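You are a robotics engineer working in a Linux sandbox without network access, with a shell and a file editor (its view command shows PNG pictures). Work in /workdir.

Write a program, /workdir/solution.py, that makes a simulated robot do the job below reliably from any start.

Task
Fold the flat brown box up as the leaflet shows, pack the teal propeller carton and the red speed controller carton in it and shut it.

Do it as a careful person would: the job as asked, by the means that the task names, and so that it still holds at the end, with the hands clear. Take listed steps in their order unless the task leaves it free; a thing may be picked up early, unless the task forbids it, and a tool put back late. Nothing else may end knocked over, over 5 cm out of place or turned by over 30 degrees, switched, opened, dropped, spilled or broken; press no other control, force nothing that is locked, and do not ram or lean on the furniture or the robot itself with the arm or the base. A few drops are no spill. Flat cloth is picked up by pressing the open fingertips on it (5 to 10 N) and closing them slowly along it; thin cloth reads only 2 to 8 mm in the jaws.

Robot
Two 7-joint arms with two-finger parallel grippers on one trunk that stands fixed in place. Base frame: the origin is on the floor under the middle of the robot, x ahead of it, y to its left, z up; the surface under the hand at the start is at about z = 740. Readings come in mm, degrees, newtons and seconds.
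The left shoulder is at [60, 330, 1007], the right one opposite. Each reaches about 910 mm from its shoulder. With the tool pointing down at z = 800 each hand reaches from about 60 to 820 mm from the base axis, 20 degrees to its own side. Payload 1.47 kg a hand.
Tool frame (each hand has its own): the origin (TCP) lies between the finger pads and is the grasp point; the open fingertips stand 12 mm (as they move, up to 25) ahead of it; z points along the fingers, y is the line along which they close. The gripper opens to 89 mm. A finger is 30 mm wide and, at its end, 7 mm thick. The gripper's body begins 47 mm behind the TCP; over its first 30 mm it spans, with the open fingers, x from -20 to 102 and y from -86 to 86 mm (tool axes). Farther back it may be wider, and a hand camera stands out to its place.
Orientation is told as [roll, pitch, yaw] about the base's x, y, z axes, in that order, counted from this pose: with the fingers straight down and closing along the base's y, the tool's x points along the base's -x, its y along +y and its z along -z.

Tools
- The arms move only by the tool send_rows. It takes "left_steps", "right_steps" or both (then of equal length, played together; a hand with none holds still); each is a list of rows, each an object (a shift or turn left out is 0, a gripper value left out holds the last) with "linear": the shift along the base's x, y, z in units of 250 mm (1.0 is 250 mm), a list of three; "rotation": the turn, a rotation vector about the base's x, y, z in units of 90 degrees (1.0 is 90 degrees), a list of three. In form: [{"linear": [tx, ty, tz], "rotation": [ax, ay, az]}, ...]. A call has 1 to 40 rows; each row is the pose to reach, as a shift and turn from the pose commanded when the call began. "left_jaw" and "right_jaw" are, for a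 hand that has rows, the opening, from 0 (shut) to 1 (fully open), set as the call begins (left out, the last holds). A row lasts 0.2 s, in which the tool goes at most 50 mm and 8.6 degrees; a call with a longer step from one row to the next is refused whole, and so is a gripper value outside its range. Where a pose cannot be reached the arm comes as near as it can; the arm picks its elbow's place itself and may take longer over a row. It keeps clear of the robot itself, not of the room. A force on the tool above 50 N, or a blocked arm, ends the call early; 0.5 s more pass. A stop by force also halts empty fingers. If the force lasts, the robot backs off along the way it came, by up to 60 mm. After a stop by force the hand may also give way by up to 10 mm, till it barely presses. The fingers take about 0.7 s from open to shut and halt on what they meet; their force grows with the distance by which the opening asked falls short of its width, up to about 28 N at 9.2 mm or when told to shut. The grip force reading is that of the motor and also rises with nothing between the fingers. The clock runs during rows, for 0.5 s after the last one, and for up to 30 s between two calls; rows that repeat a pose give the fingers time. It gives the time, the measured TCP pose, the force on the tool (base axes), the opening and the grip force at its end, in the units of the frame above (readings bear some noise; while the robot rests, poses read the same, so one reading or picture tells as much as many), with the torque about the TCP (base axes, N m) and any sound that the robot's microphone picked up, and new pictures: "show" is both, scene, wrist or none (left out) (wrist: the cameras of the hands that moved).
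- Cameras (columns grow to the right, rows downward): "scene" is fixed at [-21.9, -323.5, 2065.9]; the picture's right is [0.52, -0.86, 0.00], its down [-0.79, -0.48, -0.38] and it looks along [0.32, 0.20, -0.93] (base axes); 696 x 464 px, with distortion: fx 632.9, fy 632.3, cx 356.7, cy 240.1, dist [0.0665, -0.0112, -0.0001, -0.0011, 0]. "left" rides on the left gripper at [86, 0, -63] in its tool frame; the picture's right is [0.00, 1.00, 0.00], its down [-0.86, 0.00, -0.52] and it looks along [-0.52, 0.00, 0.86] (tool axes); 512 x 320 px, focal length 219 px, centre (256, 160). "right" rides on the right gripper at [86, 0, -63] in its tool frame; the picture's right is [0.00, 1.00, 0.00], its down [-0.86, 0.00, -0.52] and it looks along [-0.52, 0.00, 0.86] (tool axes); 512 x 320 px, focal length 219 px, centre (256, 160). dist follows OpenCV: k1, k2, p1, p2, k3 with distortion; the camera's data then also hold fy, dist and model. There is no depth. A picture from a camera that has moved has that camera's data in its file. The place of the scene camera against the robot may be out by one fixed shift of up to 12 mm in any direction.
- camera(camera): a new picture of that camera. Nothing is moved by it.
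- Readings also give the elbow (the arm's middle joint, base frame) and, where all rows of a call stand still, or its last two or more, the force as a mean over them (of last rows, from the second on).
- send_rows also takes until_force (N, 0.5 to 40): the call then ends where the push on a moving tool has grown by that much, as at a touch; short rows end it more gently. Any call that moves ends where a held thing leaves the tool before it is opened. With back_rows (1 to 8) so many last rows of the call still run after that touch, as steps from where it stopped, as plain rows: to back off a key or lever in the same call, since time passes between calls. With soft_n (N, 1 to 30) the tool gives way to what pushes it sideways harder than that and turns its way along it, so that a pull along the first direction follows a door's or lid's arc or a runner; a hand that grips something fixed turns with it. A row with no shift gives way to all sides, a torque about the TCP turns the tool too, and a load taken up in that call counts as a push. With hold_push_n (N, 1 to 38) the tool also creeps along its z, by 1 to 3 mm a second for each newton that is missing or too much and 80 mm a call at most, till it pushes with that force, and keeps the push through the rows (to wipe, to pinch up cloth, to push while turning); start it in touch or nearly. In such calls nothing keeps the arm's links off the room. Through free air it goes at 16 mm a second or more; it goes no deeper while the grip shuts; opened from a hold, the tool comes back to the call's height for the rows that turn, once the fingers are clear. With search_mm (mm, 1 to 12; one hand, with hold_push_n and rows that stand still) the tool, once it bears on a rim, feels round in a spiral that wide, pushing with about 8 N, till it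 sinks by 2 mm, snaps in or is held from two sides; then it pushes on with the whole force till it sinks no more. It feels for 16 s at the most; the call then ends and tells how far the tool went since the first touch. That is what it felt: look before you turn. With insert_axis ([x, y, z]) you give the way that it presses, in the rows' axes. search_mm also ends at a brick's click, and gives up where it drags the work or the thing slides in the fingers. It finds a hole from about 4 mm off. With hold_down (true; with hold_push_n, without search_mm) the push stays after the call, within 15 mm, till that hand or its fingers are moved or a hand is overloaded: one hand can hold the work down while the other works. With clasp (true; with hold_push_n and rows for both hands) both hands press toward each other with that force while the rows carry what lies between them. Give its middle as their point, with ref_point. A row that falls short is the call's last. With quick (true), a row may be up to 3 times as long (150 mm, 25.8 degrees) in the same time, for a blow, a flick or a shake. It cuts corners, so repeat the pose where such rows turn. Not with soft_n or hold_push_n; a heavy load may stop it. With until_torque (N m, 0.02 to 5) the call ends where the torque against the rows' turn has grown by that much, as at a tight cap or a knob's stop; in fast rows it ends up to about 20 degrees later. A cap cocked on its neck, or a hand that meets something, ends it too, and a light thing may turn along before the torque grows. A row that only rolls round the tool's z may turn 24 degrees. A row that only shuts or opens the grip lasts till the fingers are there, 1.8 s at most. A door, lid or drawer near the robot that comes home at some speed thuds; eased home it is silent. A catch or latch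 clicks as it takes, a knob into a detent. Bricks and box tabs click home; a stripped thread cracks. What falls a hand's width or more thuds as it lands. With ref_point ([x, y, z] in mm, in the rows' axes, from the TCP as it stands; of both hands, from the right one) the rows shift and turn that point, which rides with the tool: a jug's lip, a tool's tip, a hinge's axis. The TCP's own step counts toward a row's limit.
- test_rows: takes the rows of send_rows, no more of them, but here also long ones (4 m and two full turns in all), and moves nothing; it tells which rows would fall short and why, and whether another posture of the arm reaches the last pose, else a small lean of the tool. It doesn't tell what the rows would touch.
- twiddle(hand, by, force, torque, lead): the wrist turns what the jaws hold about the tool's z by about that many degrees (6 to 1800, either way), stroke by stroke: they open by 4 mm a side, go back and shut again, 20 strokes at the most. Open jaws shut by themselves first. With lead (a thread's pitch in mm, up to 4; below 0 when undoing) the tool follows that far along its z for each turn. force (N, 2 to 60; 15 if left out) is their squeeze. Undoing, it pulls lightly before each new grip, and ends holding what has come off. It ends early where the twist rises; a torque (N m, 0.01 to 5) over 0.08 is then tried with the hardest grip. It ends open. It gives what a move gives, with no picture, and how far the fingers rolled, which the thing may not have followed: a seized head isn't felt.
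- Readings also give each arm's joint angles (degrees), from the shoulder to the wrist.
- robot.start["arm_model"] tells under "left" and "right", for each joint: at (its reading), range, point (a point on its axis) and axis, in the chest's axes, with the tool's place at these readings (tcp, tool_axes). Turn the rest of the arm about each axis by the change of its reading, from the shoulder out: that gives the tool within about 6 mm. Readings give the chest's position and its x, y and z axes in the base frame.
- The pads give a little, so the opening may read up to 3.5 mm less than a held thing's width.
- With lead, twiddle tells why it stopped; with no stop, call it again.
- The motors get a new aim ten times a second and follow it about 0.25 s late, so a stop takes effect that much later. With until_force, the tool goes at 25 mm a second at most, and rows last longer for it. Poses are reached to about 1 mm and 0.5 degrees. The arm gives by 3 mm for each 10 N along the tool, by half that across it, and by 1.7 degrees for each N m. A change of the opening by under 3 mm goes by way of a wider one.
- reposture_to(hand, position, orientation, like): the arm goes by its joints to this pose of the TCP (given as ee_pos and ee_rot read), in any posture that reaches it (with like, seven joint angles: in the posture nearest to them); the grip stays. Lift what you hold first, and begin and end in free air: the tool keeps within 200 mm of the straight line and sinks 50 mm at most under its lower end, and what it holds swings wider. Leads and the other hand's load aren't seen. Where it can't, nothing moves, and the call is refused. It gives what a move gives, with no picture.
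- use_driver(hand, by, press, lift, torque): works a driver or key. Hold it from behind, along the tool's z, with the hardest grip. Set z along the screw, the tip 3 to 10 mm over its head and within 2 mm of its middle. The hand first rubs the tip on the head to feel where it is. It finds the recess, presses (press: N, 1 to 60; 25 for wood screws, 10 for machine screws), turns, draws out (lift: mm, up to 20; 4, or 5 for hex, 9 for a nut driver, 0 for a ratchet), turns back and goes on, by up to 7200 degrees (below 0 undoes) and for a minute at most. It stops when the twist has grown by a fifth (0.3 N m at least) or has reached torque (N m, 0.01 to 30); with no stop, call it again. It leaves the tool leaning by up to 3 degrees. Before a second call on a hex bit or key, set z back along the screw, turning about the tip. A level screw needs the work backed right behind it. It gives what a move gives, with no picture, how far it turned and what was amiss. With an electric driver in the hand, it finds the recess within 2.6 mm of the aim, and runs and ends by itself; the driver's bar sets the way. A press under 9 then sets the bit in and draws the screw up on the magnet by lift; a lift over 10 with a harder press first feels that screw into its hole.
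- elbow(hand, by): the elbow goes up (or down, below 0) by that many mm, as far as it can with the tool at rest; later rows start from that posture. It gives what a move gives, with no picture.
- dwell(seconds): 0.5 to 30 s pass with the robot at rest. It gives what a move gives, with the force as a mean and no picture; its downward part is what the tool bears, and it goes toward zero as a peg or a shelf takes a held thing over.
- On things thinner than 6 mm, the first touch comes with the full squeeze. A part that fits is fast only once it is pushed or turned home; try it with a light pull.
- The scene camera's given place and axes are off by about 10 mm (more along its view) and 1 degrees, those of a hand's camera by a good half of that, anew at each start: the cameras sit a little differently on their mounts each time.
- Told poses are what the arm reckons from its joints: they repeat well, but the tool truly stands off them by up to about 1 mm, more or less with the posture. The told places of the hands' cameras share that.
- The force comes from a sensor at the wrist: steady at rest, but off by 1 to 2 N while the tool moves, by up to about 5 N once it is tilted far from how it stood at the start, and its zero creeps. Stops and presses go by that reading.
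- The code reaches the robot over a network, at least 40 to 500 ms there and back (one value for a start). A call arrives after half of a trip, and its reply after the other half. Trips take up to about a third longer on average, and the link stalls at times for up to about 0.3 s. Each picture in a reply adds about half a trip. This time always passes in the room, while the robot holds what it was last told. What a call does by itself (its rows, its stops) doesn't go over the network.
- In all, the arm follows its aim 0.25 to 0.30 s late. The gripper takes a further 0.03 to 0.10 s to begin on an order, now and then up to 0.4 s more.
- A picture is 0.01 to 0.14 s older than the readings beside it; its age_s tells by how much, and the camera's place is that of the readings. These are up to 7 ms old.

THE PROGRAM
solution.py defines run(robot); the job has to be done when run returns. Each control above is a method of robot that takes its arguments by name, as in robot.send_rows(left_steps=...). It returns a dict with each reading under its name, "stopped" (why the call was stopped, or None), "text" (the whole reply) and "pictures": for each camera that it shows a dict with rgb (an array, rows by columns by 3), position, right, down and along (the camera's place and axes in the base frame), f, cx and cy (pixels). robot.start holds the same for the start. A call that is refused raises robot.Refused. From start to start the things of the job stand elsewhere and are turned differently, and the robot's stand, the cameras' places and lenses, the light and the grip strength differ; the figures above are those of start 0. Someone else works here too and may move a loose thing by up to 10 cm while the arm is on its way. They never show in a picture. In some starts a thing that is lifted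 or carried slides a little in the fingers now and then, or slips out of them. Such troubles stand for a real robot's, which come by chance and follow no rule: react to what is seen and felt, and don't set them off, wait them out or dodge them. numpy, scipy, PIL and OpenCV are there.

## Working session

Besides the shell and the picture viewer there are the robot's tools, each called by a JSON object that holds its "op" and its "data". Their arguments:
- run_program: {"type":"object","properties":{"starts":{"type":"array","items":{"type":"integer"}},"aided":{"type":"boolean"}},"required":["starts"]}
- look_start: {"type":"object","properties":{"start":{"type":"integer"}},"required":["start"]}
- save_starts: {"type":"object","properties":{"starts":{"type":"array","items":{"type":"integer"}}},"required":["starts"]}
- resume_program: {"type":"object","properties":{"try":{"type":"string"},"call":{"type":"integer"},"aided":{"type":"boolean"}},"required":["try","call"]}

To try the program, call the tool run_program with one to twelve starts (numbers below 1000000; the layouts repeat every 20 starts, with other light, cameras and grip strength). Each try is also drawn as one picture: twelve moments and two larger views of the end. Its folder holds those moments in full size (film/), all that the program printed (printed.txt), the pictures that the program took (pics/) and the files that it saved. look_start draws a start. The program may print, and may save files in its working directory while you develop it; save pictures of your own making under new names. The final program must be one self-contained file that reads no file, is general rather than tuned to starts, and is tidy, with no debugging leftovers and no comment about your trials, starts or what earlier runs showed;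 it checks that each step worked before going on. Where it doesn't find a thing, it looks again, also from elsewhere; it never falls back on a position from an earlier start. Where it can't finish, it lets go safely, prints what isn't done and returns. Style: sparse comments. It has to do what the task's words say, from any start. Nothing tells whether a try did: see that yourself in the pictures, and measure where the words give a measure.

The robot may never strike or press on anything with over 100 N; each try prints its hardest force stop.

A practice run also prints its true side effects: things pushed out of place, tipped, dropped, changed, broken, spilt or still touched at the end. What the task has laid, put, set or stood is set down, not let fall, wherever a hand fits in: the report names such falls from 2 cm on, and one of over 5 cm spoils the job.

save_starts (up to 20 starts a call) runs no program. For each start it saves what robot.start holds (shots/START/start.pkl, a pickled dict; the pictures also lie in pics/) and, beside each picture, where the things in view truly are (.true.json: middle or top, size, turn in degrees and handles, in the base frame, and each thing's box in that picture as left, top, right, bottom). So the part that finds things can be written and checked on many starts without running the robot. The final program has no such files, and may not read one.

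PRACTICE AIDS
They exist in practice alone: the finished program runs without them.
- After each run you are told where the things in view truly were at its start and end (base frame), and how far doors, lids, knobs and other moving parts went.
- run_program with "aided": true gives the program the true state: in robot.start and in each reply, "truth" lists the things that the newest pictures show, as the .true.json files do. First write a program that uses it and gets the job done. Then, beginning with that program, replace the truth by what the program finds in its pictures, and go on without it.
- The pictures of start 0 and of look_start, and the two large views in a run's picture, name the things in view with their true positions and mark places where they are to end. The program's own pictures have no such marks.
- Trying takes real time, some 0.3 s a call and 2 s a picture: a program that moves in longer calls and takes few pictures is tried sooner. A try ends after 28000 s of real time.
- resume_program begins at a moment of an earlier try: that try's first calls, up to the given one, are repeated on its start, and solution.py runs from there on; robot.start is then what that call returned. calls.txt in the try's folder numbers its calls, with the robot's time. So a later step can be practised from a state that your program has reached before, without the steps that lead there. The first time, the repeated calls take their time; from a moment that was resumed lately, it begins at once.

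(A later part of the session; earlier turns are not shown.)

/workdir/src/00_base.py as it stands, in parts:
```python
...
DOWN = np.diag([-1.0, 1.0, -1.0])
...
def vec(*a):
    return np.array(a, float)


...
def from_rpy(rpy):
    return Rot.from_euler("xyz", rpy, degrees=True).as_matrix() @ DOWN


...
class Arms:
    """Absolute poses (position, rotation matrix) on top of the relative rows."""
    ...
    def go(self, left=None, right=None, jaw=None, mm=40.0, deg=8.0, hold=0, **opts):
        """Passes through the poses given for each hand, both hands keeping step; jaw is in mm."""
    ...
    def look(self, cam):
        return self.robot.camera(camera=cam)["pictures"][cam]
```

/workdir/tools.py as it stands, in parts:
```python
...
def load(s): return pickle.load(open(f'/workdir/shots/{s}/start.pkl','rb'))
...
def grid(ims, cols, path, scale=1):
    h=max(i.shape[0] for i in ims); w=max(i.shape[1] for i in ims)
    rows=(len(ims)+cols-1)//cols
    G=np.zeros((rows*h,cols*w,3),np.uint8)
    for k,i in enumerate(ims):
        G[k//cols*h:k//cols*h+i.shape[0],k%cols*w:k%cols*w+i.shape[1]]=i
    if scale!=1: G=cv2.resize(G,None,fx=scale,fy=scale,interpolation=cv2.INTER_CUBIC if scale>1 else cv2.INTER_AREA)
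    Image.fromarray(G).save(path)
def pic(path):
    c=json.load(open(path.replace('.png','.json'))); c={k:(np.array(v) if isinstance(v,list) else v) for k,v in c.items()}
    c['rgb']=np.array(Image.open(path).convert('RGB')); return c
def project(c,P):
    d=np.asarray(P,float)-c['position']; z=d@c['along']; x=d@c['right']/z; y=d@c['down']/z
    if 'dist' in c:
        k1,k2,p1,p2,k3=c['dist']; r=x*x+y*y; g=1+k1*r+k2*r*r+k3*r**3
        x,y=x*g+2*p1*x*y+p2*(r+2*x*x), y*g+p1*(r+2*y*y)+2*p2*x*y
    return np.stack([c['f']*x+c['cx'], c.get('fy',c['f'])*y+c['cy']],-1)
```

{"op": "run_program", "data": {"starts": [8], "aided": true}}

```text
start 8: the program ran to its end; ended at 76 s after 35 calls; force stops 0; side effects: none; picture: runs/003_start8/film.png
truly, at the start (base frame, mm): flat brown box middle [485.0, 188.0, 741.0], turned -176.0 degrees; teal propeller carton middle [389.0, -320.0, 750.0], turned -37.0 degrees; flat brown box inside top [485.0, 186.0, 743.0], turned -176.0 degrees; red speed controller carton middle [493.0, -232.0, 750.0], turned 114.0 degrees; flat brown box right side middle [374.0, 181.0, 741.0], turned to 0.0 degrees (shut 90.0, open 0.0); flat brown box lid flap middle [504.0, -100.0, 741.0], turned to 0.0 degrees (shut 90.0, open 0.0); flat brown box back wall middle [492.0, 87.0, 741.0], turned to -0.0 degrees (shut 90.0, open 0.0); flat brown box right back ear middle [381.0, 80.0, 741.0], turned to 0.0 degrees (shut 90.0, open 0.0); flat brown box front wall middle [479.0, 289.0, 741.0], turned to -0.0 degrees (shut 90.0, open 0.0); flat brown box right front ear middle [368.0, 283.0, 741.0], turned to -0.0 degrees (shut 90.0, open 0.0); flat brown box right lid wing middle [398.0, -19.0, 741.0], turned to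 0.0 degrees (shut 90.0, open 0.0); flat brown box wall top middle [477.0, 317.0, 741.0], turned to -0.0 degrees (shut 90.0, open 0.0); flat brown box left side middle [596.0, 195.0, 741.0], turned to 0.0 degrees (shut 90.0, open 0.0); flat brown box lid middle [498.0, -9.0, 741.0], turned to 0.0 degrees (shut 90.0, open 0.0); flat brown box left back ear middle [602.0, 95.0, 741.0], turned to 0.0 degrees (shut 90.0, open 0.0); flat brown box inner wall middle [475.0, 344.0, 741.0], turned to 0.0 degrees (shut 90.0, open 0.0)
truly, at the end (base frame, mm): flat brown box middle [486.0, 188.0, 741.0], turned -176.0 degrees; teal propeller carton middle [389.0, -320.0, 750.0], turned -37.0 degrees; flat brown box inside top [486.0, 186.0, 743.0], turned -176.0 degrees; red speed controller carton middle [493.0, -232.0, 750.0], turned 114.0 degrees; flat brown box front wall middle [480.0, 289.0, 742.0], turned to 0.0 degrees (shut 90.0, open 0.0); flat brown box back wall middle [493.0, 87.0, 742.0], turned to 0.0 degrees (shut 90.0, open 0.0); flat brown box right side middle [375.0, 181.0, 742.0], turned to 0.0 degrees (shut 90.0, open 0.0); flat brown box left side middle [597.0, 195.0, 742.0], turned to 0.0 degrees (shut 90.0, open 0.0); flat brown box wall top middle [478.0, 317.0, 742.0], turned to -0.0 degrees (shut 90.0, open 0.0); flat brown box right front ear middle [369.0, 283.0, 742.0], turned to -0.0 degrees (shut 90.0, open 0.0); flat brown box right back ear middle [382.0, 80.0, 742.0], turned to 0.0 degrees (shut 90.0, open 0.0); flat brown box left front ear middle [590.0, 297.0, 742.0], turned to -0.0 degrees (shut 90.0, open 0.0); flat brown box left back ear middle [603.0, 94.0, 742.0], turned to 0.0 degrees (shut 90.0, open 0.0); flat brown box inner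 wall middle [476.0, 344.0, 742.0], turned to -0.0 degrees (shut 90.0, open 0.0); flat brown box lid middle [499.0, -9.0, 742.0], turned to -0.0 degrees (shut 90.0, open 0.0); flat brown box right lid wing middle [399.0, -19.0, 742.0], turned to 0.0 degrees (shut 90.0, open 0.0)
truly, parts that move: flat brown box right side turns from 90 (shut) to 0 (open) degrees: 0 at the start, 0 to 0 on the way, 0 at the end; flat brown box lid flap turns from 90 (shut) to 0 (open) degrees: 0 at the start, 0 to 0 on the way, 0 at the end; flat brown box back wall turns from 90 (shut) to 0 (open) degrees: -0 at the start, -0 to -0 on the way, 0 at the end; flat brown box right back ear turns from 90 (shut) to 0 (open) degrees: 0 at the start, 0 to 0 on the way, 0 at the end; flat brown box front wall turns from 90 (shut) to 0 (open) degrees: -0 at the start, -0 to -0 on the way, 0 at the end; flat brown box right front ear turns from 90 (shut) to 0 (open) degrees: -0 at the start, -0 to -0 on the way, -0 at the end; flat brown box right lid wing turns from 90 (shut) to 0 (open) degrees: 0 at the start, 0 to 0 on the way, 0 at the end; flat brown box wall top turns from 90 (shut) to 0 (open) degrees: -0 at the start, -0 to -0 on the way, -0 at the end
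on the row's line, as far along as the tool got [484.6 187.9 771. ] [-0.1  0.3  0.7] [-0.2, -19.7, -0.1] [-0.05, 0.0, -0.02] 0.0 36.4
0 [0, -45, 0] stopped in row 12 (left hand): the force on the tool changed by as much as was asked; the commanded pose now lies on the row's line, as far along as the tool got [485.  188.1 771.2] [0.  0.5 0.7] [0.3, -45.1, -0.2] [-0.08, 0.02, -0.06] 0.0 42.4
20 [0, 0, 0] stopped in row 13 (left hand): the force on the tool changed by as much as was asked; the commanded pose now lies on the row's line, as far along as the tool got [484.8 187.9 768.3] [-0.1  0.7  0.7] [0.0, -0.3, 0.2] [-0.06, 0.01, 0.0] 19.9 49.4
45 [0, 0, 0] stopped in row 14 (left hand): the force on the tool changed by as much as was asked; the commanded pose now lies on the row's line, as far along as the tool got [485.4 188.3 766.7] [0.  0.5 0.2] [-0.2, 0.1, -0.3] [-0.06, -0.01, 0.0] 44.9 55.3
65 [0, 0, 0] stopped in row 16 (left hand): the force on the tool changed by as much as was asked; the commanded pose now lies on the row's line, as far along as the tool got [484.9 187.7 762.7] [-0.2  0.4  0.7] [0.1, 0.0, 0.2] [-0.04, 0.01, -0.01] 64.7 61.8
89 [0, 0, 0] stopped in row 20 (left hand): the force on the tool changed by as much as was asked; the commanded pose now lies on the row's line, as far along as the tool got [485.  188.  755.3] [-0.3  0.5  0.7] [0.1, 0.0, 0.2] [-0.05, -0.02, -0.01] 88.9 69.0
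89 [20, 0, 0] stopped in row 12 (left hand): the force on the tool changed by as much as was asked; the commanded pose now lies on the row's line, as far along as the tool got [485.3 187.8 771.1] [-0.1  0.3  1. ] [19.8, 0.0, -0.3] [-0.02, 0.0, 0.0] 88.9 74.8
t: 75.8
left_ee_pos: [484.6, 188.6, 790.5]
left_ee_rot: [20.1, 0.2, 0.1]
left_wrist_force: [-0.1, 0.3, 0.2]
left_wrist_torque: [-0.02, 0.0, 0.0]
left_width: 88.9
left_gripper_force: 0.1
left_joint angles: [23.9, 18.6, 1.7, 124.5, -25.0, 48.8, -135.8]
left_elbow: [190.0, 270.9, 1268.0]
right_ee_pos: [386.6, -216.5, 1026.9]
right_ee_rot: [2.6, -3.4, 6.8]
right_wrist_force: [-0.2, 0.0, -0.4]
right_wrist_torque: [0.0, -0.03, -0.01]
right_width: 88.9
right_gripper_force: 0.1
right_joint angles: [69.4, -40.2, -39.2, 134.1, -24.3, 75.8, -145.0]
right_elbow: [35.2, -490.0, 1257.1]
left joints allow a turn about the tool's z of: [40.0, -360.0]
chest position: [0.2, 0.0, 1007.1]
chest axes: [[1.0, 0.0, -0.0001], [0.0, 1.0, 0.0], [0.0001, 0.0, 1.0]]
hardest press of base, trunk or arm so far: 43 N
stops so far: 2
```

```bash
cd /workdir; d=$(ls -d runs/* | tail -1); head -20 $d/printed.txt; python3 -c "
from tools import *
import glob
f=sorted(glob.glob('$d/pics/*right.png'))[1:]
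ims=[]
for x in f:
    c=pic(x); print(c['position'],c['along'])
    A,B=np.meshgrid(np.arange(-130,130,0.5),np.arange(330,-50,-0.5))
    P=np.stack([400+A,150+0*A,900+B],-1); uv=project(c,P).astype(np.float32)-0.5
    im=cv2.remap(c['rgb'],uv[...,0],uv[...,1],cv2.INTER_CUBIC)
    im=(255*(im/255.)**0.6).astype(np.uint8)
    for t in range(-120,130,20): cv2.putText(im,str(t),((t+130)*2-10,755),0,0.35,(255,0,0)); cv2.line(im,((t+130)*2,735),((t+130)*2,745),(255,0,0))
    for t in range(-40,330,20): cv2.putText(im,str(t),(12,(330-t)*2+4),0,0.35,(255,0,0)); cv2.line(im,(0,(330-t)*2),(10,(330-t)*2),(255,0,0))
    ims.append(im)
grid(ims,4,'tmp/a.png',0.9)
"
```

```text
t: 2.0
left_ee_pos: [429.7, 161.6, 1054.0]
left_ee_rot: [0.0, 0.1, 10.5]
left_wrist_force: [-0.1, -0.1, 0.0]
left_wrist_torque: [0.01, -0.02, 0.01]
left_width: 88.9
left_gripper_force: 0.0
left_joint angles: [38.3, -14.5, -12.1, 117.4, -3.1, 76.9, -142.3]
left_elbow: [48.0, 352.8, 1303.0]
right_ee_pos: [409.7, -204.5, 1041.2]
right_ee_rot: [4.4, -5.1, 9.2]
right_wrist_force: [0.1, 0.2, 0.0]
right_wrist_torque: [-0.03, 0.01, -0.01]
right_width: 88.9
right_gripper_force: 0.1
right_joint angles: [75.4, -39.1, -43.9, 129.6, -25.3, 75.0, -146.8]
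right_elbow: [56.0, -489.2, 1258.2]
left joints allow a turn about the tool's z of: [30.0, -330.0]
right joints allow a turn about the tool's z of: [360.0, -60.0]
the right forearm leant on something, up to 25 N
[ 319.4 -223.6 1097. ] [ 0.5732  0.1605 -0.8036]
[ 319.4 -223.5 1097. ] [ 0.5726  0.16   -0.8041]
[ 319.4 -223.5 1097. ] [ 0.5727  0.16   -0.8041]
[ 319.3 -223.5 1097. ] [ 0.5727  0.1601 -0.804 ]
```

View /workdir/tmp/a.png

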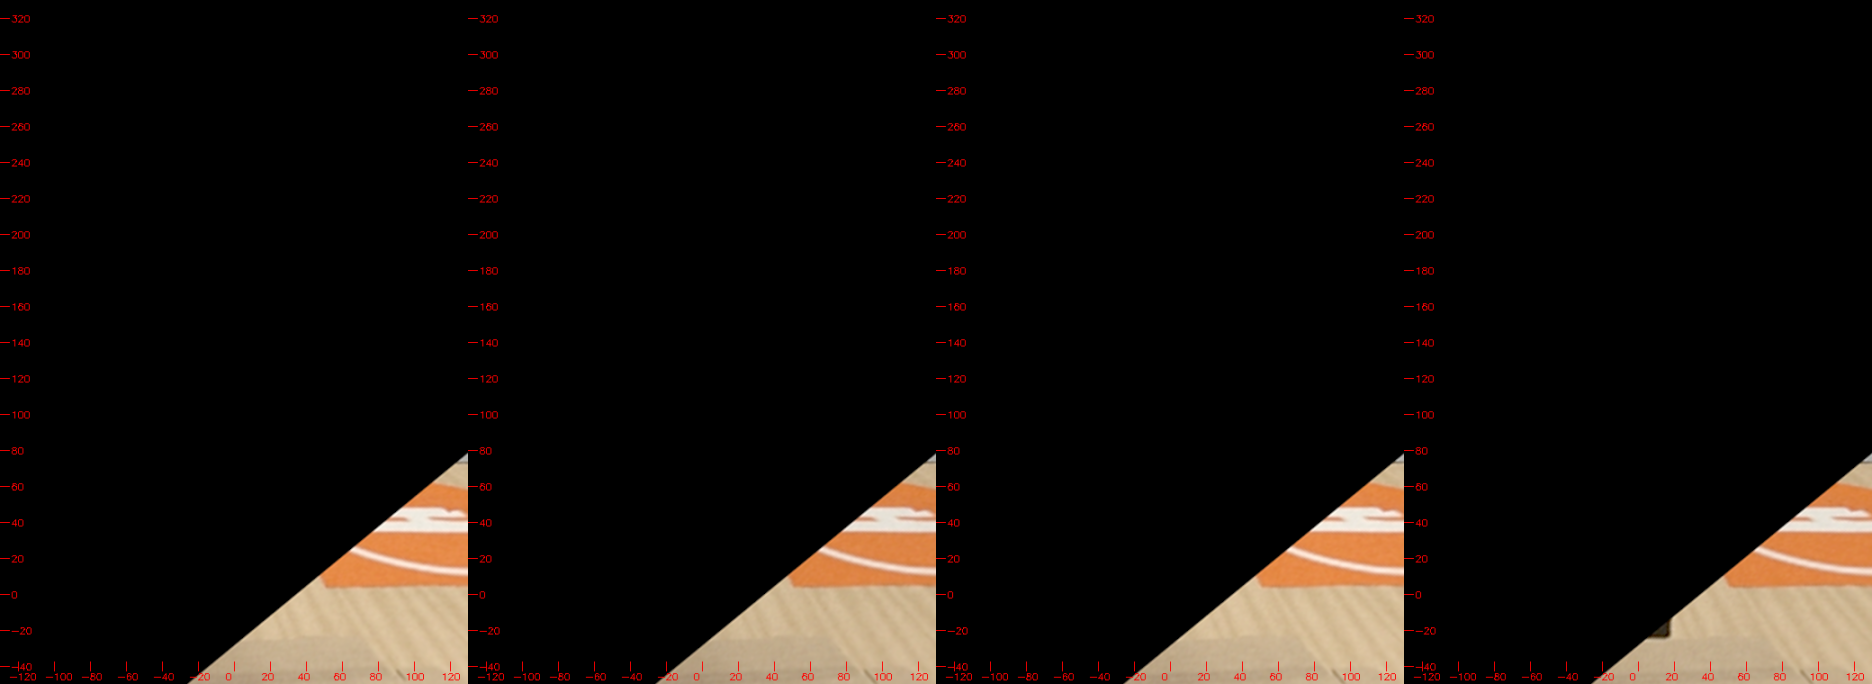

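```bash
cd /workdir; d=$(ls -d runs/* | tail -1); sed -n 20,32p $d/printed.txt | cut -c1-400; cat $d/calls.txt | head
```

```text
the right forearm leant on something, up to 25 N
chest position: [0.2, -0.1, 1007.1]
chest axes: [[1.0, 0.0, -0.0001], [0.0, 1.0, 0.0001], [0.0001, -0.0001, 1.0]]
stops so far: 1
stopped in row 3 (right hand): the arm was blocked (forearm on something outside); the commanded pose is now the measured one
0 [0, 0, 0] stopped in row 14 (left hand): the force on the tool changed by as much as was asked; the commanded pose now lies on the row's line, as far along as the tool got [485.5 187.5 767.1] [-0.2  0.2  0.2] [-0.2, 0.0, -0.2] [-0.04, -0.03, 0.01] 0.0 16.8
0 [20, 0, 0] stopped in row 14 (left hand): the force on the tool changed by as much as was asked; the commanded pose now lies on the row's line, as far along as the tool got [484.4 188.4 766.8] [-0.2  0.1  0.8] [20.0, 0.0, 0.0] [0.03, -0.02, -0.01] 0.0 23.1
0 [45, 0, 0] stopped in row 16 (left hand): the force on the tool changed by as much as was asked; the commanded pose now lies on the row's line, as far along as the tool got [485.4 188.  763.7] [0.  0.  0.1] [45.1, -0.1, 0.0] [0.02, -0.03, 0.0] 0.0 29.9
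0 [0, -20, 0] stopped in row 12 (left hand): the force on the tool changed by as much as was asked; the commanded pose now lies on the row's line, as far along as the tool got [484.6 187.9 771. ] [-0.1  0.3  0.7] [-0.2, -19.7, -0.1] [-0.05, 0.0, -0.02] 0.0 36.4
0 [0, -45, 0] stopped in row 12 (left hand): the force on the tool changed by as much as was asked; the commanded pose now lies on the row's line, as far along as the tool got [485.  188.1 771.2] [0.  0.5 0.7] [0.3, -45.1, -0.2] [-0.08, 0.02, -0.06] 0.0 42.4
20 [0, 0, 0] stopped in row 13 (left hand): the force on the tool changed by as much as was asked; the commanded pose now lies on the row's line, as far along as the tool got [484.8 187.9 768.3] [-0.1  0.7  0.7] [0.0, -0.3, 0.2] [-0.06, 0.01, 0.0] 19.9 49.4
45 [0, 0, 0] stopped in row 14 (left hand): the force on the tool changed by as much as was asked; the commanded pose now lies on the row's line, as far along as the tool got [485.4 188.3 766.7] [0.  0.5 0.2] [-0.2, 0.1, -0.3] [-0.06, -0.01, 0.0] 44.9 55.3
65 [0, 0, 0] stopped in row 16 (left hand): the force on the tool changed by as much as was asked; the commanded pose now lies on the row's line, as far along as the tool got [484.9 187.7 762.7] [-0.2  0.4  0.7] [0.1, 0.0, 0.2] [-0.04, 0.01, -0.01] 64.7 61.8
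1 2.0 s send_rows
2 4.7 s send_rows
3 7.1 s send_rows
4 9.0 s send_rows
5 11.3 s send_rows
6 13.3 s send_rows
7 16.8 s send_rows
8 17.8 s send_rows
9 19.5 s send_rows
10 23.1 s send_rows
```

View /workdir/runs/003_start8/film.png

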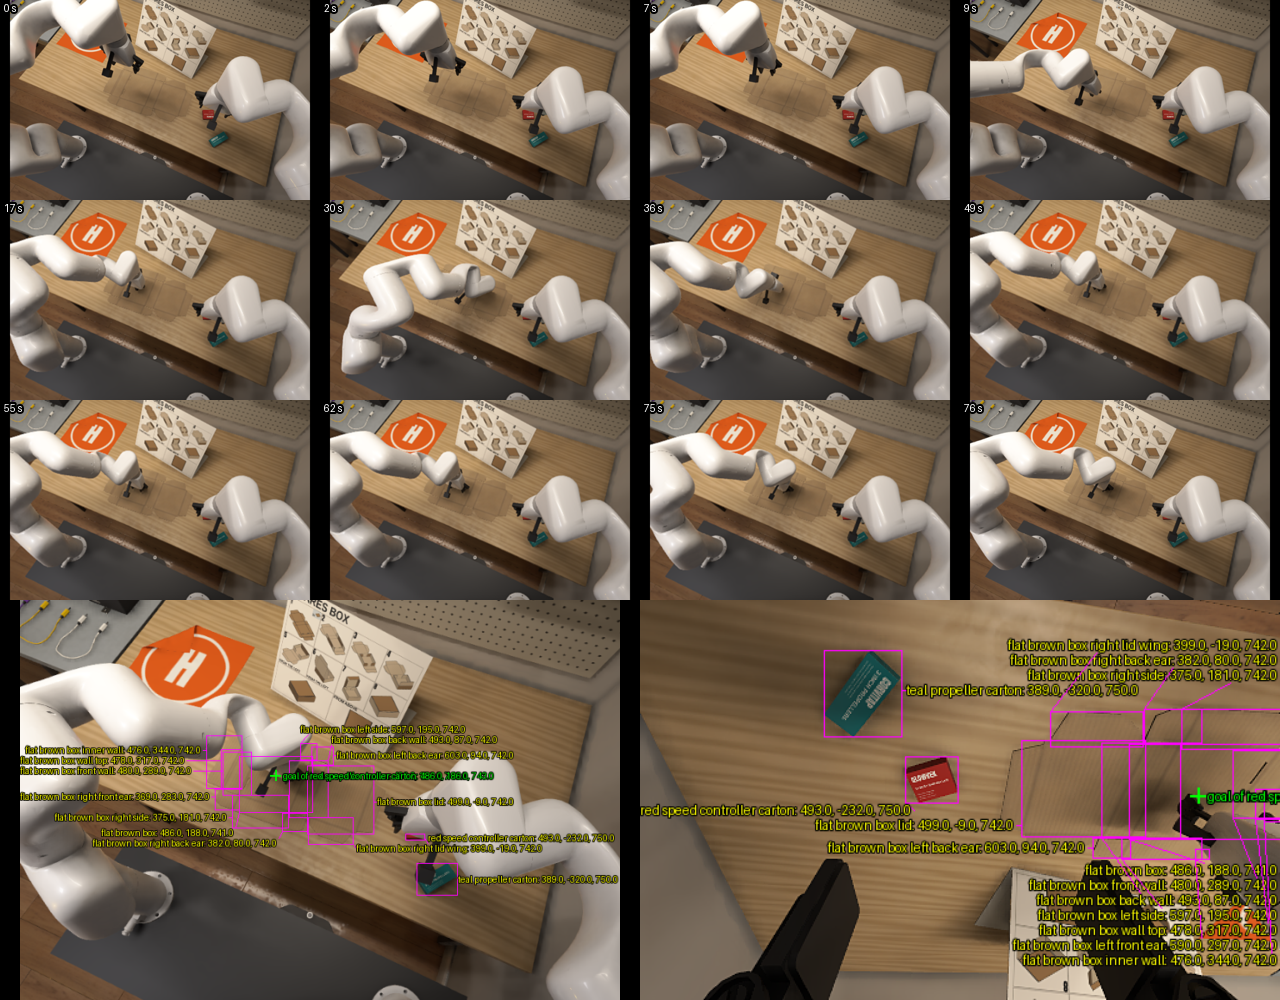

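```bash
cd /workdir; cat > src/exp.py <<'EOF'
def run(robot):
    a = Arms(robot)
    for p,r in (((420,150,1050),[0,-58.8,-90]),((420,150,1050),[0,-80,-120]),((420,150,1050),[0,-70,-150])):
        s=a.go(left=(vec(*p),from_rpy(r)),show='wrist')
        print(s,a.last['text'])
EOF
cat src/00_base.py src/exp.py > solution.py; python3 -c "
from tools import *
for s in range(20):
    d=load(s); print(s,d['left_ee_pos'],d['right_ee_pos'],d['right_elbow'],d['left_elbow'],d['chest position'],d['pictures']['scene']['position'])
"
```

```text
0 [378.3, 101.1, 1069.4] [403.5, -226.7, 1044.7] [64.0, -483.2, 1262.1] [38.0, 359.0, 1301.9] [-0.1, 0.0, 1007.0] [ -21.9 -323.5 2065.9]
1 [421.1, 192.4, 1046.8] [401.8, -229.4, 1066.4] [19.1, -416.0, 1289.2] [32.1, 370.0, 1301.2] [-0.1, -0.1, 1007.0] [  15.   -15.4 2007.9]
2 [280.7, 664.3, 989.5] [451.9, -102.0, 999.5] [86.9, -315.1, 1302.9] [26.1, 329.0, 1303.0] [-0.1, -0.0, 1006.8] [-223.9 -200.6 1374.7]
3 [456.5, 276.9, 975.7] [365.9, -139.6, 1081.0] [7.8, -370.0, 1297.1] [102.0, 514.0, 1236.9] [0.0, 0.0, 1007.2] [ 448.8  426.7 1672. ]
4 [430.5, 170.2, 1010.9] [572.8, -270.8, 1006.7] [189.0, -456.9, 1242.9] [48.9, 355.8, 1302.9] [-0.0, -0.0, 1006.9] [ 115.8 -343.6 2093.9]
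5 [469.1, 255.4, 1015.1] [489.4, -123.2, 1027.9] [104.9, -308.0, 1299.9] [97.1, 466.1, 1268.9] [0.2, -0.1, 1007.0] [ 312.7  446.3 2026.4]
6 [386.2, 255.3, 1072.3] [441.9, -137.9, 1031.9] [72.9, -351.1, 1304.1] [12.0, 455.8, 1273.0] [0.1, -0.1, 1007.0] [ 437.1  475.9 1763.7]
7 [430.7, 169.7, 1055.6] [405.8, -221.5, 1057.9] [65.9, -477.0, 1265.9] [46.9, 358.0, 1302.9] [-0.2, -0.1, 1006.9] [ 254.2  -33.9 1737. ]
8 [433.1, 164.5, 1074.8] [410.2, -214.4, 1047.0] [71.0, -472.0, 1268.0] [49.9, 353.9, 1304.1] [0.1, 0.0, 1007.1] [ 127.1 -134.9 1691.9]
9 [477.1, 241.6, 1005.2] [546.3, -251.3, 997.3] [164.1, -439.9, 1263.0] [107.0, 454.0, 1272.8] [0.1, -0.1, 1006.9] [ 156.1  172.8 1724.3]
10 [400.7, 353.2, 1037.9] [461.4, -36.1, 993.7] [124.1, -290.0, 1295.2] [12.2, 178.2, 1257.7] [-0.0, -0.1, 1007.0] [ 209.5   20.  1746. ]
11 [415.2, 204.8, 1015.5] [441.4, -141.0, 1013.8] [95.1, -387.8, 1296.8] [24.9, 375.0, 1299.2] [0.0, 0.1, 1007.1] [ 205.5  -58.7 1741.6]
12 [490.2, 244.9, 1010.3] [445.5, -126.1, 1004.1] [76.0, -331.9, 1303.9] [92.8, 395.8, 1295.1] [-0.0, 0.1, 1006.9] [ 128.3  828.9 1076.1]
13 [414.6, 205.6, 1029.7] [414.0, -206.6, 1027.6] [48.1, -426.0, 1288.9] [62.0, 446.8, 1281.2] [-0.0, 0.1, 1007.1] [ 291.9   -7.7 1733.6]
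14 [391.6, 246.7, 1074.8] [450.5, -106.3, 1012.0] [82.3, -316.0, 1304.0] [29.0, 465.1, 1270.1] [0.0, 0.2, 1007.1] [ 109.8  184.4 1732.7]
15 [482.5, 94.5, 1076.3] [389.9, -249.0, 1050.6] [25.1, -470.1, 1267.2] [109.9, 301.9, 1299.2] [0.1, -0.1, 1006.9] [  87.2   11.3 2048. ]
16 [447.6, 302.4, 1020.8] [455.3, -85.7, 1033.1] [91.1, -309.2, 1301.9] [37.9, 419.1, 1289.9] [0.0, -0.2, 1007.0] [ 190.6  -16.5 1677.9]
17 [463.0, 266.3, 979.8] [445.7, -121.2, 995.4] [78.0, -326.0, 1304.3] [93.0, 475.9, 1264.0] [0.0, -0.1, 1007.0] [ 211.4  261.3 1746.7]
18 [426.8, 178.7, 1005.7] [431.4, -168.5, 1065.3] [91.0, -425.1, 1287.0] [44.0, 360.1, 1303.2] [0.1, -0.1, 1006.9] [  85.9 -226.5 2023.3]
19 [548.6, 349.1, 1033.8] [442.3, -135.5, 1056.1] [73.1, -352.2, 1303.9] [152.0, 498.7, 1233.9] [0.0, 0.0, 1007.0] [ -59.4 -197.8 1480.9]
```

{"op": "run_program", "data": {"starts": [8]}}

```text
start 8: the program ran to its end; ended at 7 s after 3 calls; force stops 0; side effects: none; picture: runs/004_start8/film.png
truly, at the start (base frame, mm): flat brown box middle [485.0, 188.0, 741.0], turned -176.0 degrees; teal propeller carton middle [389.0, -320.0, 750.0], turned -37.0 degrees; flat brown box inside top [485.0, 186.0, 743.0], turned -176.0 degrees; red speed controller carton middle [493.0, -232.0, 750.0], turned 114.0 degrees; flat brown box right side middle [374.0, 181.0, 741.0], turned to 0.0 degrees (shut 90.0, open 0.0); flat brown box lid flap middle [504.0, -100.0, 741.0], turned to 0.0 degrees (shut 90.0, open 0.0); flat brown box back wall middle [492.0, 87.0, 741.0], turned to -0.0 degrees (shut 90.0, open 0.0); flat brown box right back ear middle [381.0, 80.0, 741.0], turned to 0.0 degrees (shut 90.0, open 0.0); flat brown box front wall middle [479.0, 289.0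, 741.0], turned to -0.0 degrees (shut 90.0, open 0.0); flat brown box right front ear middle [368.0, 283.0, 741.0], turned to -0.0 degrees (shut 90.0, open 0.0); flat brown box right lid wing middle [398.0, -19.0, 741.0], turned to 0.0 degrees (shut 90.0, open 0.0); flat brown box wall top middle [477.0, 317.0, 741.0], turned to -0.0 degrees (shut 90.0, open 0.0); flat brown box left side middle [596.0, 195.0, 741.0], turned to 0.0 degrees (shut 90.0, open 0.0); flat brown box lid middle [498.0, -9.0, 741.0], turned to 0.0 degrees (shut 90.0, open 0.0); flat brown box left back ear middle [602.0, 95.0, 741.0], turned to 0.0 degrees (shut 90.0, open 0.0); flat brown box inner wall middle [475.0, 344.0, 741.0], turned to 0.0 degrees (shut 90.0, open 0.0)
truly, at the end (base frame, mm): flat brown box middle [485.0, 188.0, 741.0], turned -176.0 degrees; teal propeller carton middle [389.0, -320.0, 750.0], turned -37.0 degrees; flat brown box inside top [485.0, 186.0, 743.0], turned -176.0 degrees; red speed controller carton middle [493.0, -232.0, 750.0], turned 114.0 degrees; flat brown box right side middle [374.0, 181.0, 741.0], turned to 0.0 degrees (shut 90.0, open 0.0); flat brown box right back ear middle [381.0, 80.0, 741.0], turned to 0.0 degrees (shut 90.0, open 0.0); flat brown box back wall middle [492.0, 87.0, 741.0], turned to -0.0 degrees (shut 90.0, open 0.0); flat brown box lid flap middle [504.0, -100.0, 741.0], turned to 0.0 degrees (shut 90.0, open 0.0); flat brown box right front ear middle [368.0, 283.0, 741.0], turned to -0.0 degrees (shut 90.0, open 0.0); flat brown box front wall middle [479.0, 289.0, 741.0], turned to -0.0 degrees (shut 90.0, open 0.0); flat brown box right lid wing middle [398.0, -19.0, 741.0], turned to 0.0 degrees (shut 90.0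, open 0.0); flat brown box wall top middle [477.0, 317.0, 741.0], turned to -0.0 degrees (shut 90.0, open 0.0); flat brown box lid middle [498.0, -9.0, 741.0], turned to 0.0 degrees (shut 90.0, open 0.0); flat brown box left side middle [596.0, 195.0, 741.0], turned to 0.0 degrees (shut 90.0, open 0.0); flat brown box left back ear middle [602.0, 95.0, 741.0], turned to 0.0 degrees (shut 90.0, open 0.0); flat brown box inner wall middle [475.0, 344.0, 741.0], turned to 0.0 degrees (shut 90.0, open 0.0)
truly, parts that move: flat brown box right side turns from 90 (shut) to 0 (open) degrees: 0 at the start, 0 to 0 on the way, 0 at the end; flat brown box lid flap turns from 90 (shut) to 0 (open) degrees: 0 at the start, 0 to 0 on the way, 0 at the end; flat brown box back wall turns from 90 (shut) to 0 (open) degrees: -0 at the start, -0 to -0 on the way, -0 at the end; flat brown box right back ear turns from 90 (shut) to 0 (open) degrees: 0 at the start, 0 to 0 on the way, 0 at the end; flat brown box front wall turns from 90 (shut) to 0 (open) degrees: -0 at the start, -0 to -0 on the way, -0 at the end; flat brown box right front ear turns from 90 (shut) to 0 (open) degrees: -0 at the start, -0 to -0 on the way, -0 at the end; flat brown box right lid wing turns from 90 (shut) to 0 (open) degrees: 0 at the start, 0 to 0 on the way, 0 at the end; flat brown box wall top turns from 90 (shut) to 0 (open) degrees: -0 at the start, -0 to -0 on the way, -0 at the end
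5.2, -115.7, -49.4, 138.3, -70.8, 88.2, -175.3]
left_elbow: [215.0, 564.8, 911.0]
left hand out of reach, approached as far as the arm can: row 11 (row 11: joint 2, 7 at its end (1 is at the shoulder); short by 2.0 mm and 7.0 degrees)
right_ee_pos: [410.2, -214.4, 1047.0]
right_ee_rot: [0.0, 0.0, 0.0]
right_wrist_force: [-0.3, 0.3, -0.1]
right_wrist_torque: [-0.04, -0.04, 0.01]
right_width: 88.9
right_gripper_force: 0.0
right_joint angles: [78.9, -34.8, -46.3, 123.8, -24.6, 82.5, -138.4]
right_elbow: [71.0, -472.0, 1268.0]
left joints allow a turn about the tool's z of: [0.0, -360.0]
chest position: [0.1, 0.0, 1007.1]
chest axes: [[1.0, 0.0, 0.0], [0.0, 1.0, 0.0], [0.0, 0.0, 1.0]]
None t: 5.5
left_ee_pos: [422.6, 151.1, 1056.8]
left_ee_rot: [-12.8, -46.5, -61.9]
left_wrist_force: [-0.3, 0.5, 0.6]
left_wrist_torque: [0.0, -0.01, 0.02]
left_width: 88.9
left_gripper_force: 0.1
left_joint angles: [115.5, -115.6, -49.5, 137.9, -70.4, 88.2, -175.5]
left_elbow: [215.9, 565.1, 910.8]
left hand out of reach, approached as far as the arm can: row 1 (row 1: joint 2, 7 at its end (1 is at the shoulder); short by 1.0 mm and 7.0 degrees)
right_ee_pos: [410.2, -214.4, 1047.0]
right_ee_rot: [0.0, 0.0, 0.0]
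right_wrist_force: [0.0, 0.1, -0.1]
right_wrist_torque: [-0.01, 0.01, 0.0]
right_width: 88.9
right_gripper_force: 0.0
right_joint angles: [78.9, -34.8, -46.3, 123.8, -24.6, 82.5, -138.4]
right_elbow: [71.0, -472.0, 1268.0]
left joints allow a turn about the tool's z of: [0.0, -360.0]
chest position: [0.1, 0.0, 1007.1]
chest axes: [[1.0, 0.0, 0.0], [0.0, 1.0, 0.0], [0.0, 0.0, 1.0]]
None t: 6.5
left_ee_pos: [421.5, 150.9, 1056.6]
left_ee_rot: [-12.8, -46.5, -61.9]
left_wrist_force: [-0.3, 0.2, 0.5]
left_wrist_torque: [0.02, -0.01, 0.03]
left_width: 88.9
left_gripper_force: 0.2
left_joint angles: [115.4, -115.7, -49.5, 138.0, -70.4, 88.2, -175.3]
left_elbow: [215.9, 565.1, 910.8]
left hand out of reach, approached as far as the arm can: row 1 (row 1: joint 2, 7 at its end (1 is at the shoulder); short by 1.0 mm and 8.0 degrees)
right_ee_pos: [410.2, -214.4, 1047.0]
right_ee_rot: [0.0, 0.0, 0.0]
right_wrist_force: [0.0, 0.3, -0.1]
right_wrist_torque: [-0.03, 0.01, 0.01]
right_width: 88.9
right_gripper_force: 0.1
right_joint angles: [78.9, -34.8, -46.3, 123.8, -24.6, 82.5, -138.4]
right_elbow: [71.0, -472.0, 1268.0]
left joints allow a turn about the tool's z of: [0.0, -360.0]
chest position: [0.1, 0.0, 1007.1]
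chest axes: [[1.0, 0.0, 0.0], [0.0, 1.0, 0.0], [0.0, 0.0, 1.0]]
```

```bash
cd /workdir; d=$(ls -d runs/* | tail -1); grep -E "stopped|left_ee|short|leant" $d/printed.txt | cut -c1-200; python3 -c "
from tools import *
import glob
f=sorted(glob.glob('$d/pics/*left.png'))[1:]
grid([pic(x)['rgb'][::-1,::-1] for x in f],2,'tmp/a.png',1.4)
"
```

```text
left_ee_pos: [423.0, 152.6, 1056.8]
left_ee_rot: [-12.0, -46.5, -61.9]
left hand out of reach, approached as far as the arm can: row 11 (row 11: joint 2, 7 at its end (1 is at the shoulder); short by 2.0 mm and 7.0 degrees)
left_ee_pos: [422.6, 151.1, 1056.8]
left_ee_rot: [-12.8, -46.5, -61.9]
left hand out of reach, approached as far as the arm can: row 1 (row 1: joint 2, 7 at its end (1 is at the shoulder); short by 1.0 mm and 7.0 degrees)
left_ee_pos: [421.5, 150.9, 1056.6]
left_ee_rot: [-12.8, -46.5, -61.9]
left hand out of reach, approached as far as the arm can: row 1 (row 1: joint 2, 7 at its end (1 is at the shoulder); short by 1.0 mm and 8.0 degrees)
```

View /workdir/tmp/a.png

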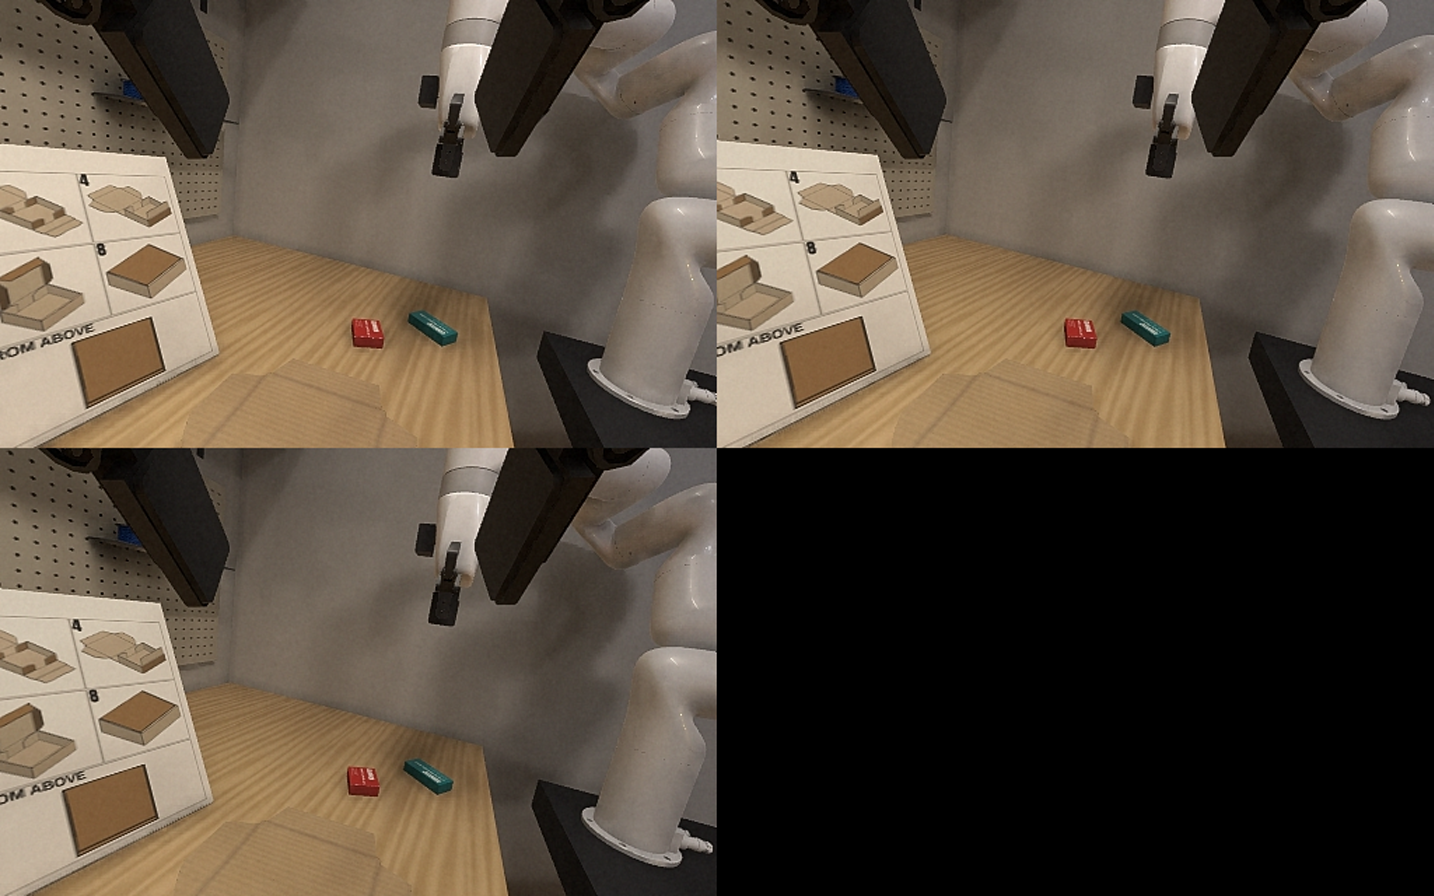

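```bash
cd /workdir; cat > src/exp.py <<'EOF'
def run(robot):
    a = Arms(robot)
    def st(s):
        print(s,[a.last[k] for k in ('left_ee_pos','left_ee_rot','left_joint angles','right_ee_pos','right_ee_rot','right_joint angles','right_elbow')], [l for l in a.last['text'].split('\n') if 'short' in l or 'leant' in l])
    p=vec(430,250,1000)
    st(a.go(left=[(p,from_rpy([0,0,y])) for y in (90,180,270)],right=(vec(450,-100,950),DOWN)))
    st(a.go(left=(vec(450,150,1130),from_rpy([0,-40,270])),show='wrist'))
    st(a.go(right=(vec(450,-100,950),from_rpy([0,0,-90])))); a.look('left')
    st(a.go(jaw={'right':0},hold=3)); a.look('left')
    st(a.go(right=(vec(450,-100,950),from_rpy([0,0,-180])))); a.look('left')
    st(a.go(right=(vec(450,-20,1020),from_rpy([0,0,-180])))); a.look('left')
    st(a.go(right=(vec(450,-20,1020),from_rpy([0,0,-270])))); a.look('left')
    st(a.go(jaw={'right':89},hold=3)); a.look('left')
EOF
cat src/00_base.py src/exp.py > solution.py
```

```text
(no output)
```

{"op": "run_program", "data": {"starts": [6], "aided": true}}

```text
start 6: the program ran to its end; ended at 25 s after 15 calls; force stops 0; side effects: none; picture: runs/005_start6/film.png
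truly, at the start (base frame, mm): flat brown box middle [604.0, 266.0, 742.0], turned -6.0 degrees; teal propeller carton middle [478.0, -115.0, 750.0], turned -86.0 degrees; flat brown box inside top [604.0, 267.0, 743.0], turned -6.0 degrees; red speed controller carton middle [740.0, -172.0, 750.0], turned 77.0 degrees; flat brown box left side middle [493.0, 277.0, 742.0], turned to 0.0 degrees (shut 90.0, open 0.0); flat brown box left front ear middle [482.0, 175.0, 742.0], turned to -0.0 degrees (shut 90.0, open 0.0); flat brown box left back ear middle [504.0, 377.0, 741.0], turned to 0.0 degrees (shut 90.0, open 0.0); flat brown box front wall middle [593.0, 165.0, 742.0], turned to -0.0 degrees (shut 90.0, open 0.0); flat brown box wall top middle [590.0, 137.0, 742.0], turned to 0.0 degrees (shut 90.0, open 0.0); flat brown box inner wall middle [587.0, 110.0, 742.0], turned to 0.0 degrees (shut 90.0, open 0.0); flat brown box back wall middle [615.0, 366.0, 742.0], turned to 0.1 degrees (shut 90.0, open 0.0); flat brown box left lid wing middle [525.0, 475.0, 742.0], turned to -0.0 degrees (shut 90.0, open 0.0)
truly, at the end (base frame, mm): flat brown box middle [604.0, 266.0, 742.0], turned -6.0 degrees; teal propeller carton middle [478.0, -115.0, 750.0], turned -86.0 degrees; flat brown box inside top [604.0, 267.0, 743.0], turned -6.0 degrees; red speed controller carton middle [740.0, -172.0, 750.0], turned 77.0 degrees; flat brown box inner wall middle [587.0, 110.0, 742.0], turned to 0.0 degrees (shut 90.0, open 0.0); flat brown box left front ear middle [482.0, 175.0, 742.0], turned to -0.0 degrees (shut 90.0, open 0.0); flat brown box wall top middle [590.0, 137.0, 742.0], turned to 0.0 degrees (shut 90.0, open 0.0); flat brown box front wall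 middle [593.0, 165.0, 742.0], turned to -0.0 degrees (shut 90.0, open 0.0); flat brown box left side middle [493.0, 277.0, 742.0], turned to 0.0 degrees (shut 90.0, open 0.0); flat brown box right front ear middle [703.0, 152.0, 742.0], turned to -0.0 degrees (shut 90.0, open 0.0)
truly, parts that move: flat brown box left side turns from 90 (shut) to 0 (open) degrees: 0 at the start, 0 to 0 on the way, 0 at the end; flat brown box left front ear turns from 90 (shut) to 0 (open) degrees: -0 at the start, -0 to -0 on the way, -0 at the end; flat brown box left back ear turns from 90 (shut) to 0 (open) degrees: 0 at the start, 0 to 0 on the way, 0 at the end; flat brown box front wall turns from 90 (shut) to 0 (open) degrees: -0 at the start, -0 to -0 on the way, -0 at the end; flat brown box wall top turns from 90 (shut) to 0 (open) degrees: 0 at the start, 0 to 0 on the way, 0 at the end; flat brown box inner wall turns from 90 (shut) to 0 (open) degrees: 0 at the start, 0 to 0 on the way, 0 at the end; flat brown box back wall turns from 90 (shut) to 0 (open) degrees: 0.1 at the start, 0.1 to 0.1 on the way, 0.1 at the end; flat brown box left lid wing turns from 90 (shut) to 0 (open) degrees: -0 at the start, -0 to -0 on the way, -0 at the end
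None [[429.8, 250.3, 999.9], [0.2, -0.1, -90.1], [11.5, -19.0, 0.5, 130.7, 0.3, 68.1, 101.8], [450.3, -99.7, 950.3], [0.0, 0.0, 0.0], [55.4, -2.3, -24.6, 122.2, -1.1, 59.9, -148.6], [98.0, -313.0, 1301.9]] []
None [[450.2, 149.8, 1130.5], [-0.1, -39.7, -89.8], [19.3, -17.6, -12.2, 117.0, 36.7, 77.2, 90.2], [450.3, -99.7, 950.3], [0.0, 0.0, 0.0], [55.4, -2.4, -24.6, 122.2, -1.1, 59.9, -148.6], [98.0, -313.0, 1301.9]] []
None [[450.1, 149.8, 1130.6], [0.0, -40.0, -89.9], [19.3, -17.7, -12.3, 117.1, 36.9, 77.1, 90.0], [450.0, -99.3, 950.1], [-0.1, 0.0, -90.2], [51.1, -2.1, -20.3, 122.1, -0.8, 60.0, -58.6], [97.9, -312.1, 1302.1]] []
None [[450.1, 149.8, 1130.6], [0.0, -40.0, -89.9], [19.3, -17.7, -12.3, 117.1, 36.9, 77.1, 90.0], [450.0, -99.4, 950.2], [-0.1, 0.0, -90.1], [51.1, -2.2, -20.3, 122.1, -0.8, 60.0, -58.7], [97.9, -312.1, 1302.1]] []
None [[450.1, 149.8, 1130.6], [0.0, -40.0, -89.9], [19.3, -17.6, -12.3, 117.1, 36.9, 77.1, 90.0], [450.0, -99.4, 950.2], [-0.2, -0.1, 179.8], [47.0, -2.2, -16.4, 122.2, -0.5, 59.9, 31.1], [97.1, -311.3, 1301.9]] []
None [[450.2, 149.8, 1130.6], [0.0, -39.9, -89.9], [19.3, -17.7, -12.2, 117.1, 36.9, 77.1, 90.0], [449.8, -19.5, 1020.2], [-0.1, -0.1, 180.0], [50.0, 4.0, -11.9, 103.5, 1.0, 72.6, 37.8], [113.9, -281.9, 1295.9]] []
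None [[450.1, 149.8, 1130.6], [0.0, -40.0, -89.9], [19.3, -17.7, -12.2, 117.1, 36.9, 77.1, 90.0], [449.8, -20.3, 1019.9], [0.1, -0.1, 89.9], [50.5, 3.9, -12.5, 103.7, 1.1, 72.5, 127.7], [113.9, -281.9, 1295.9]] []
None [[450.1, 149.8, 1130.6], [0.0, -40.0, -89.9], [19.3, -17.7, -12.2, 117.1, 36.9, 77.1, 90.0], [450.2, -20.5, 1019.9], [0.2, -0.1, 89.9], [50.4, 4.0, -12.5, 103.5, 1.1, 72.6, 127.7], [113.9, -281.9, 1295.9]] []
```

```bash
cd /workdir; d=$(ls -d runs/* | tail -1); python3 -c "
from tools import *
import glob
f=sorted(glob.glob('$d/pics/*left.png'))[1:]
ims=[]
for x,(y0,z0) in zip(f[2:],[(-100,950)]*2+[(-20,1020)]*3):
    c=pic(x)
    A,B=np.meshgrid(np.arange(-130,130,0.5),np.arange(330,-50,-0.5))
    P=np.stack([450+A,y0+0*A,z0+B],-1); uv=project(c,P).astype(np.float32)-0.5
    im=cv2.remap(c['rgb'],uv[...,0],uv[...,1],cv2.INTER_CUBIC)
    im=(255*(im/255.)**0.6).astype(np.uint8)
    for t in range(-120,130,20): cv2.putText(im,str(t),((t+130)*2-10,755),0,0.35,(255,0,0)); cv2.line(im,((t+130)*2,735),((t+130)*2,745),(255,0,0))
    for t in range(-40,330,20): cv2.putText(im,str(t),(12,(330-t)*2+4),0,0.35,(255,0,0)); cv2.line(im,(0,(330-t)*2),(10,(330-t)*2),(255,0,0))
    ims.append(im[200:])
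grid(ims,3,'tmp/a.png',1)
"
```

```text
(no output)
```

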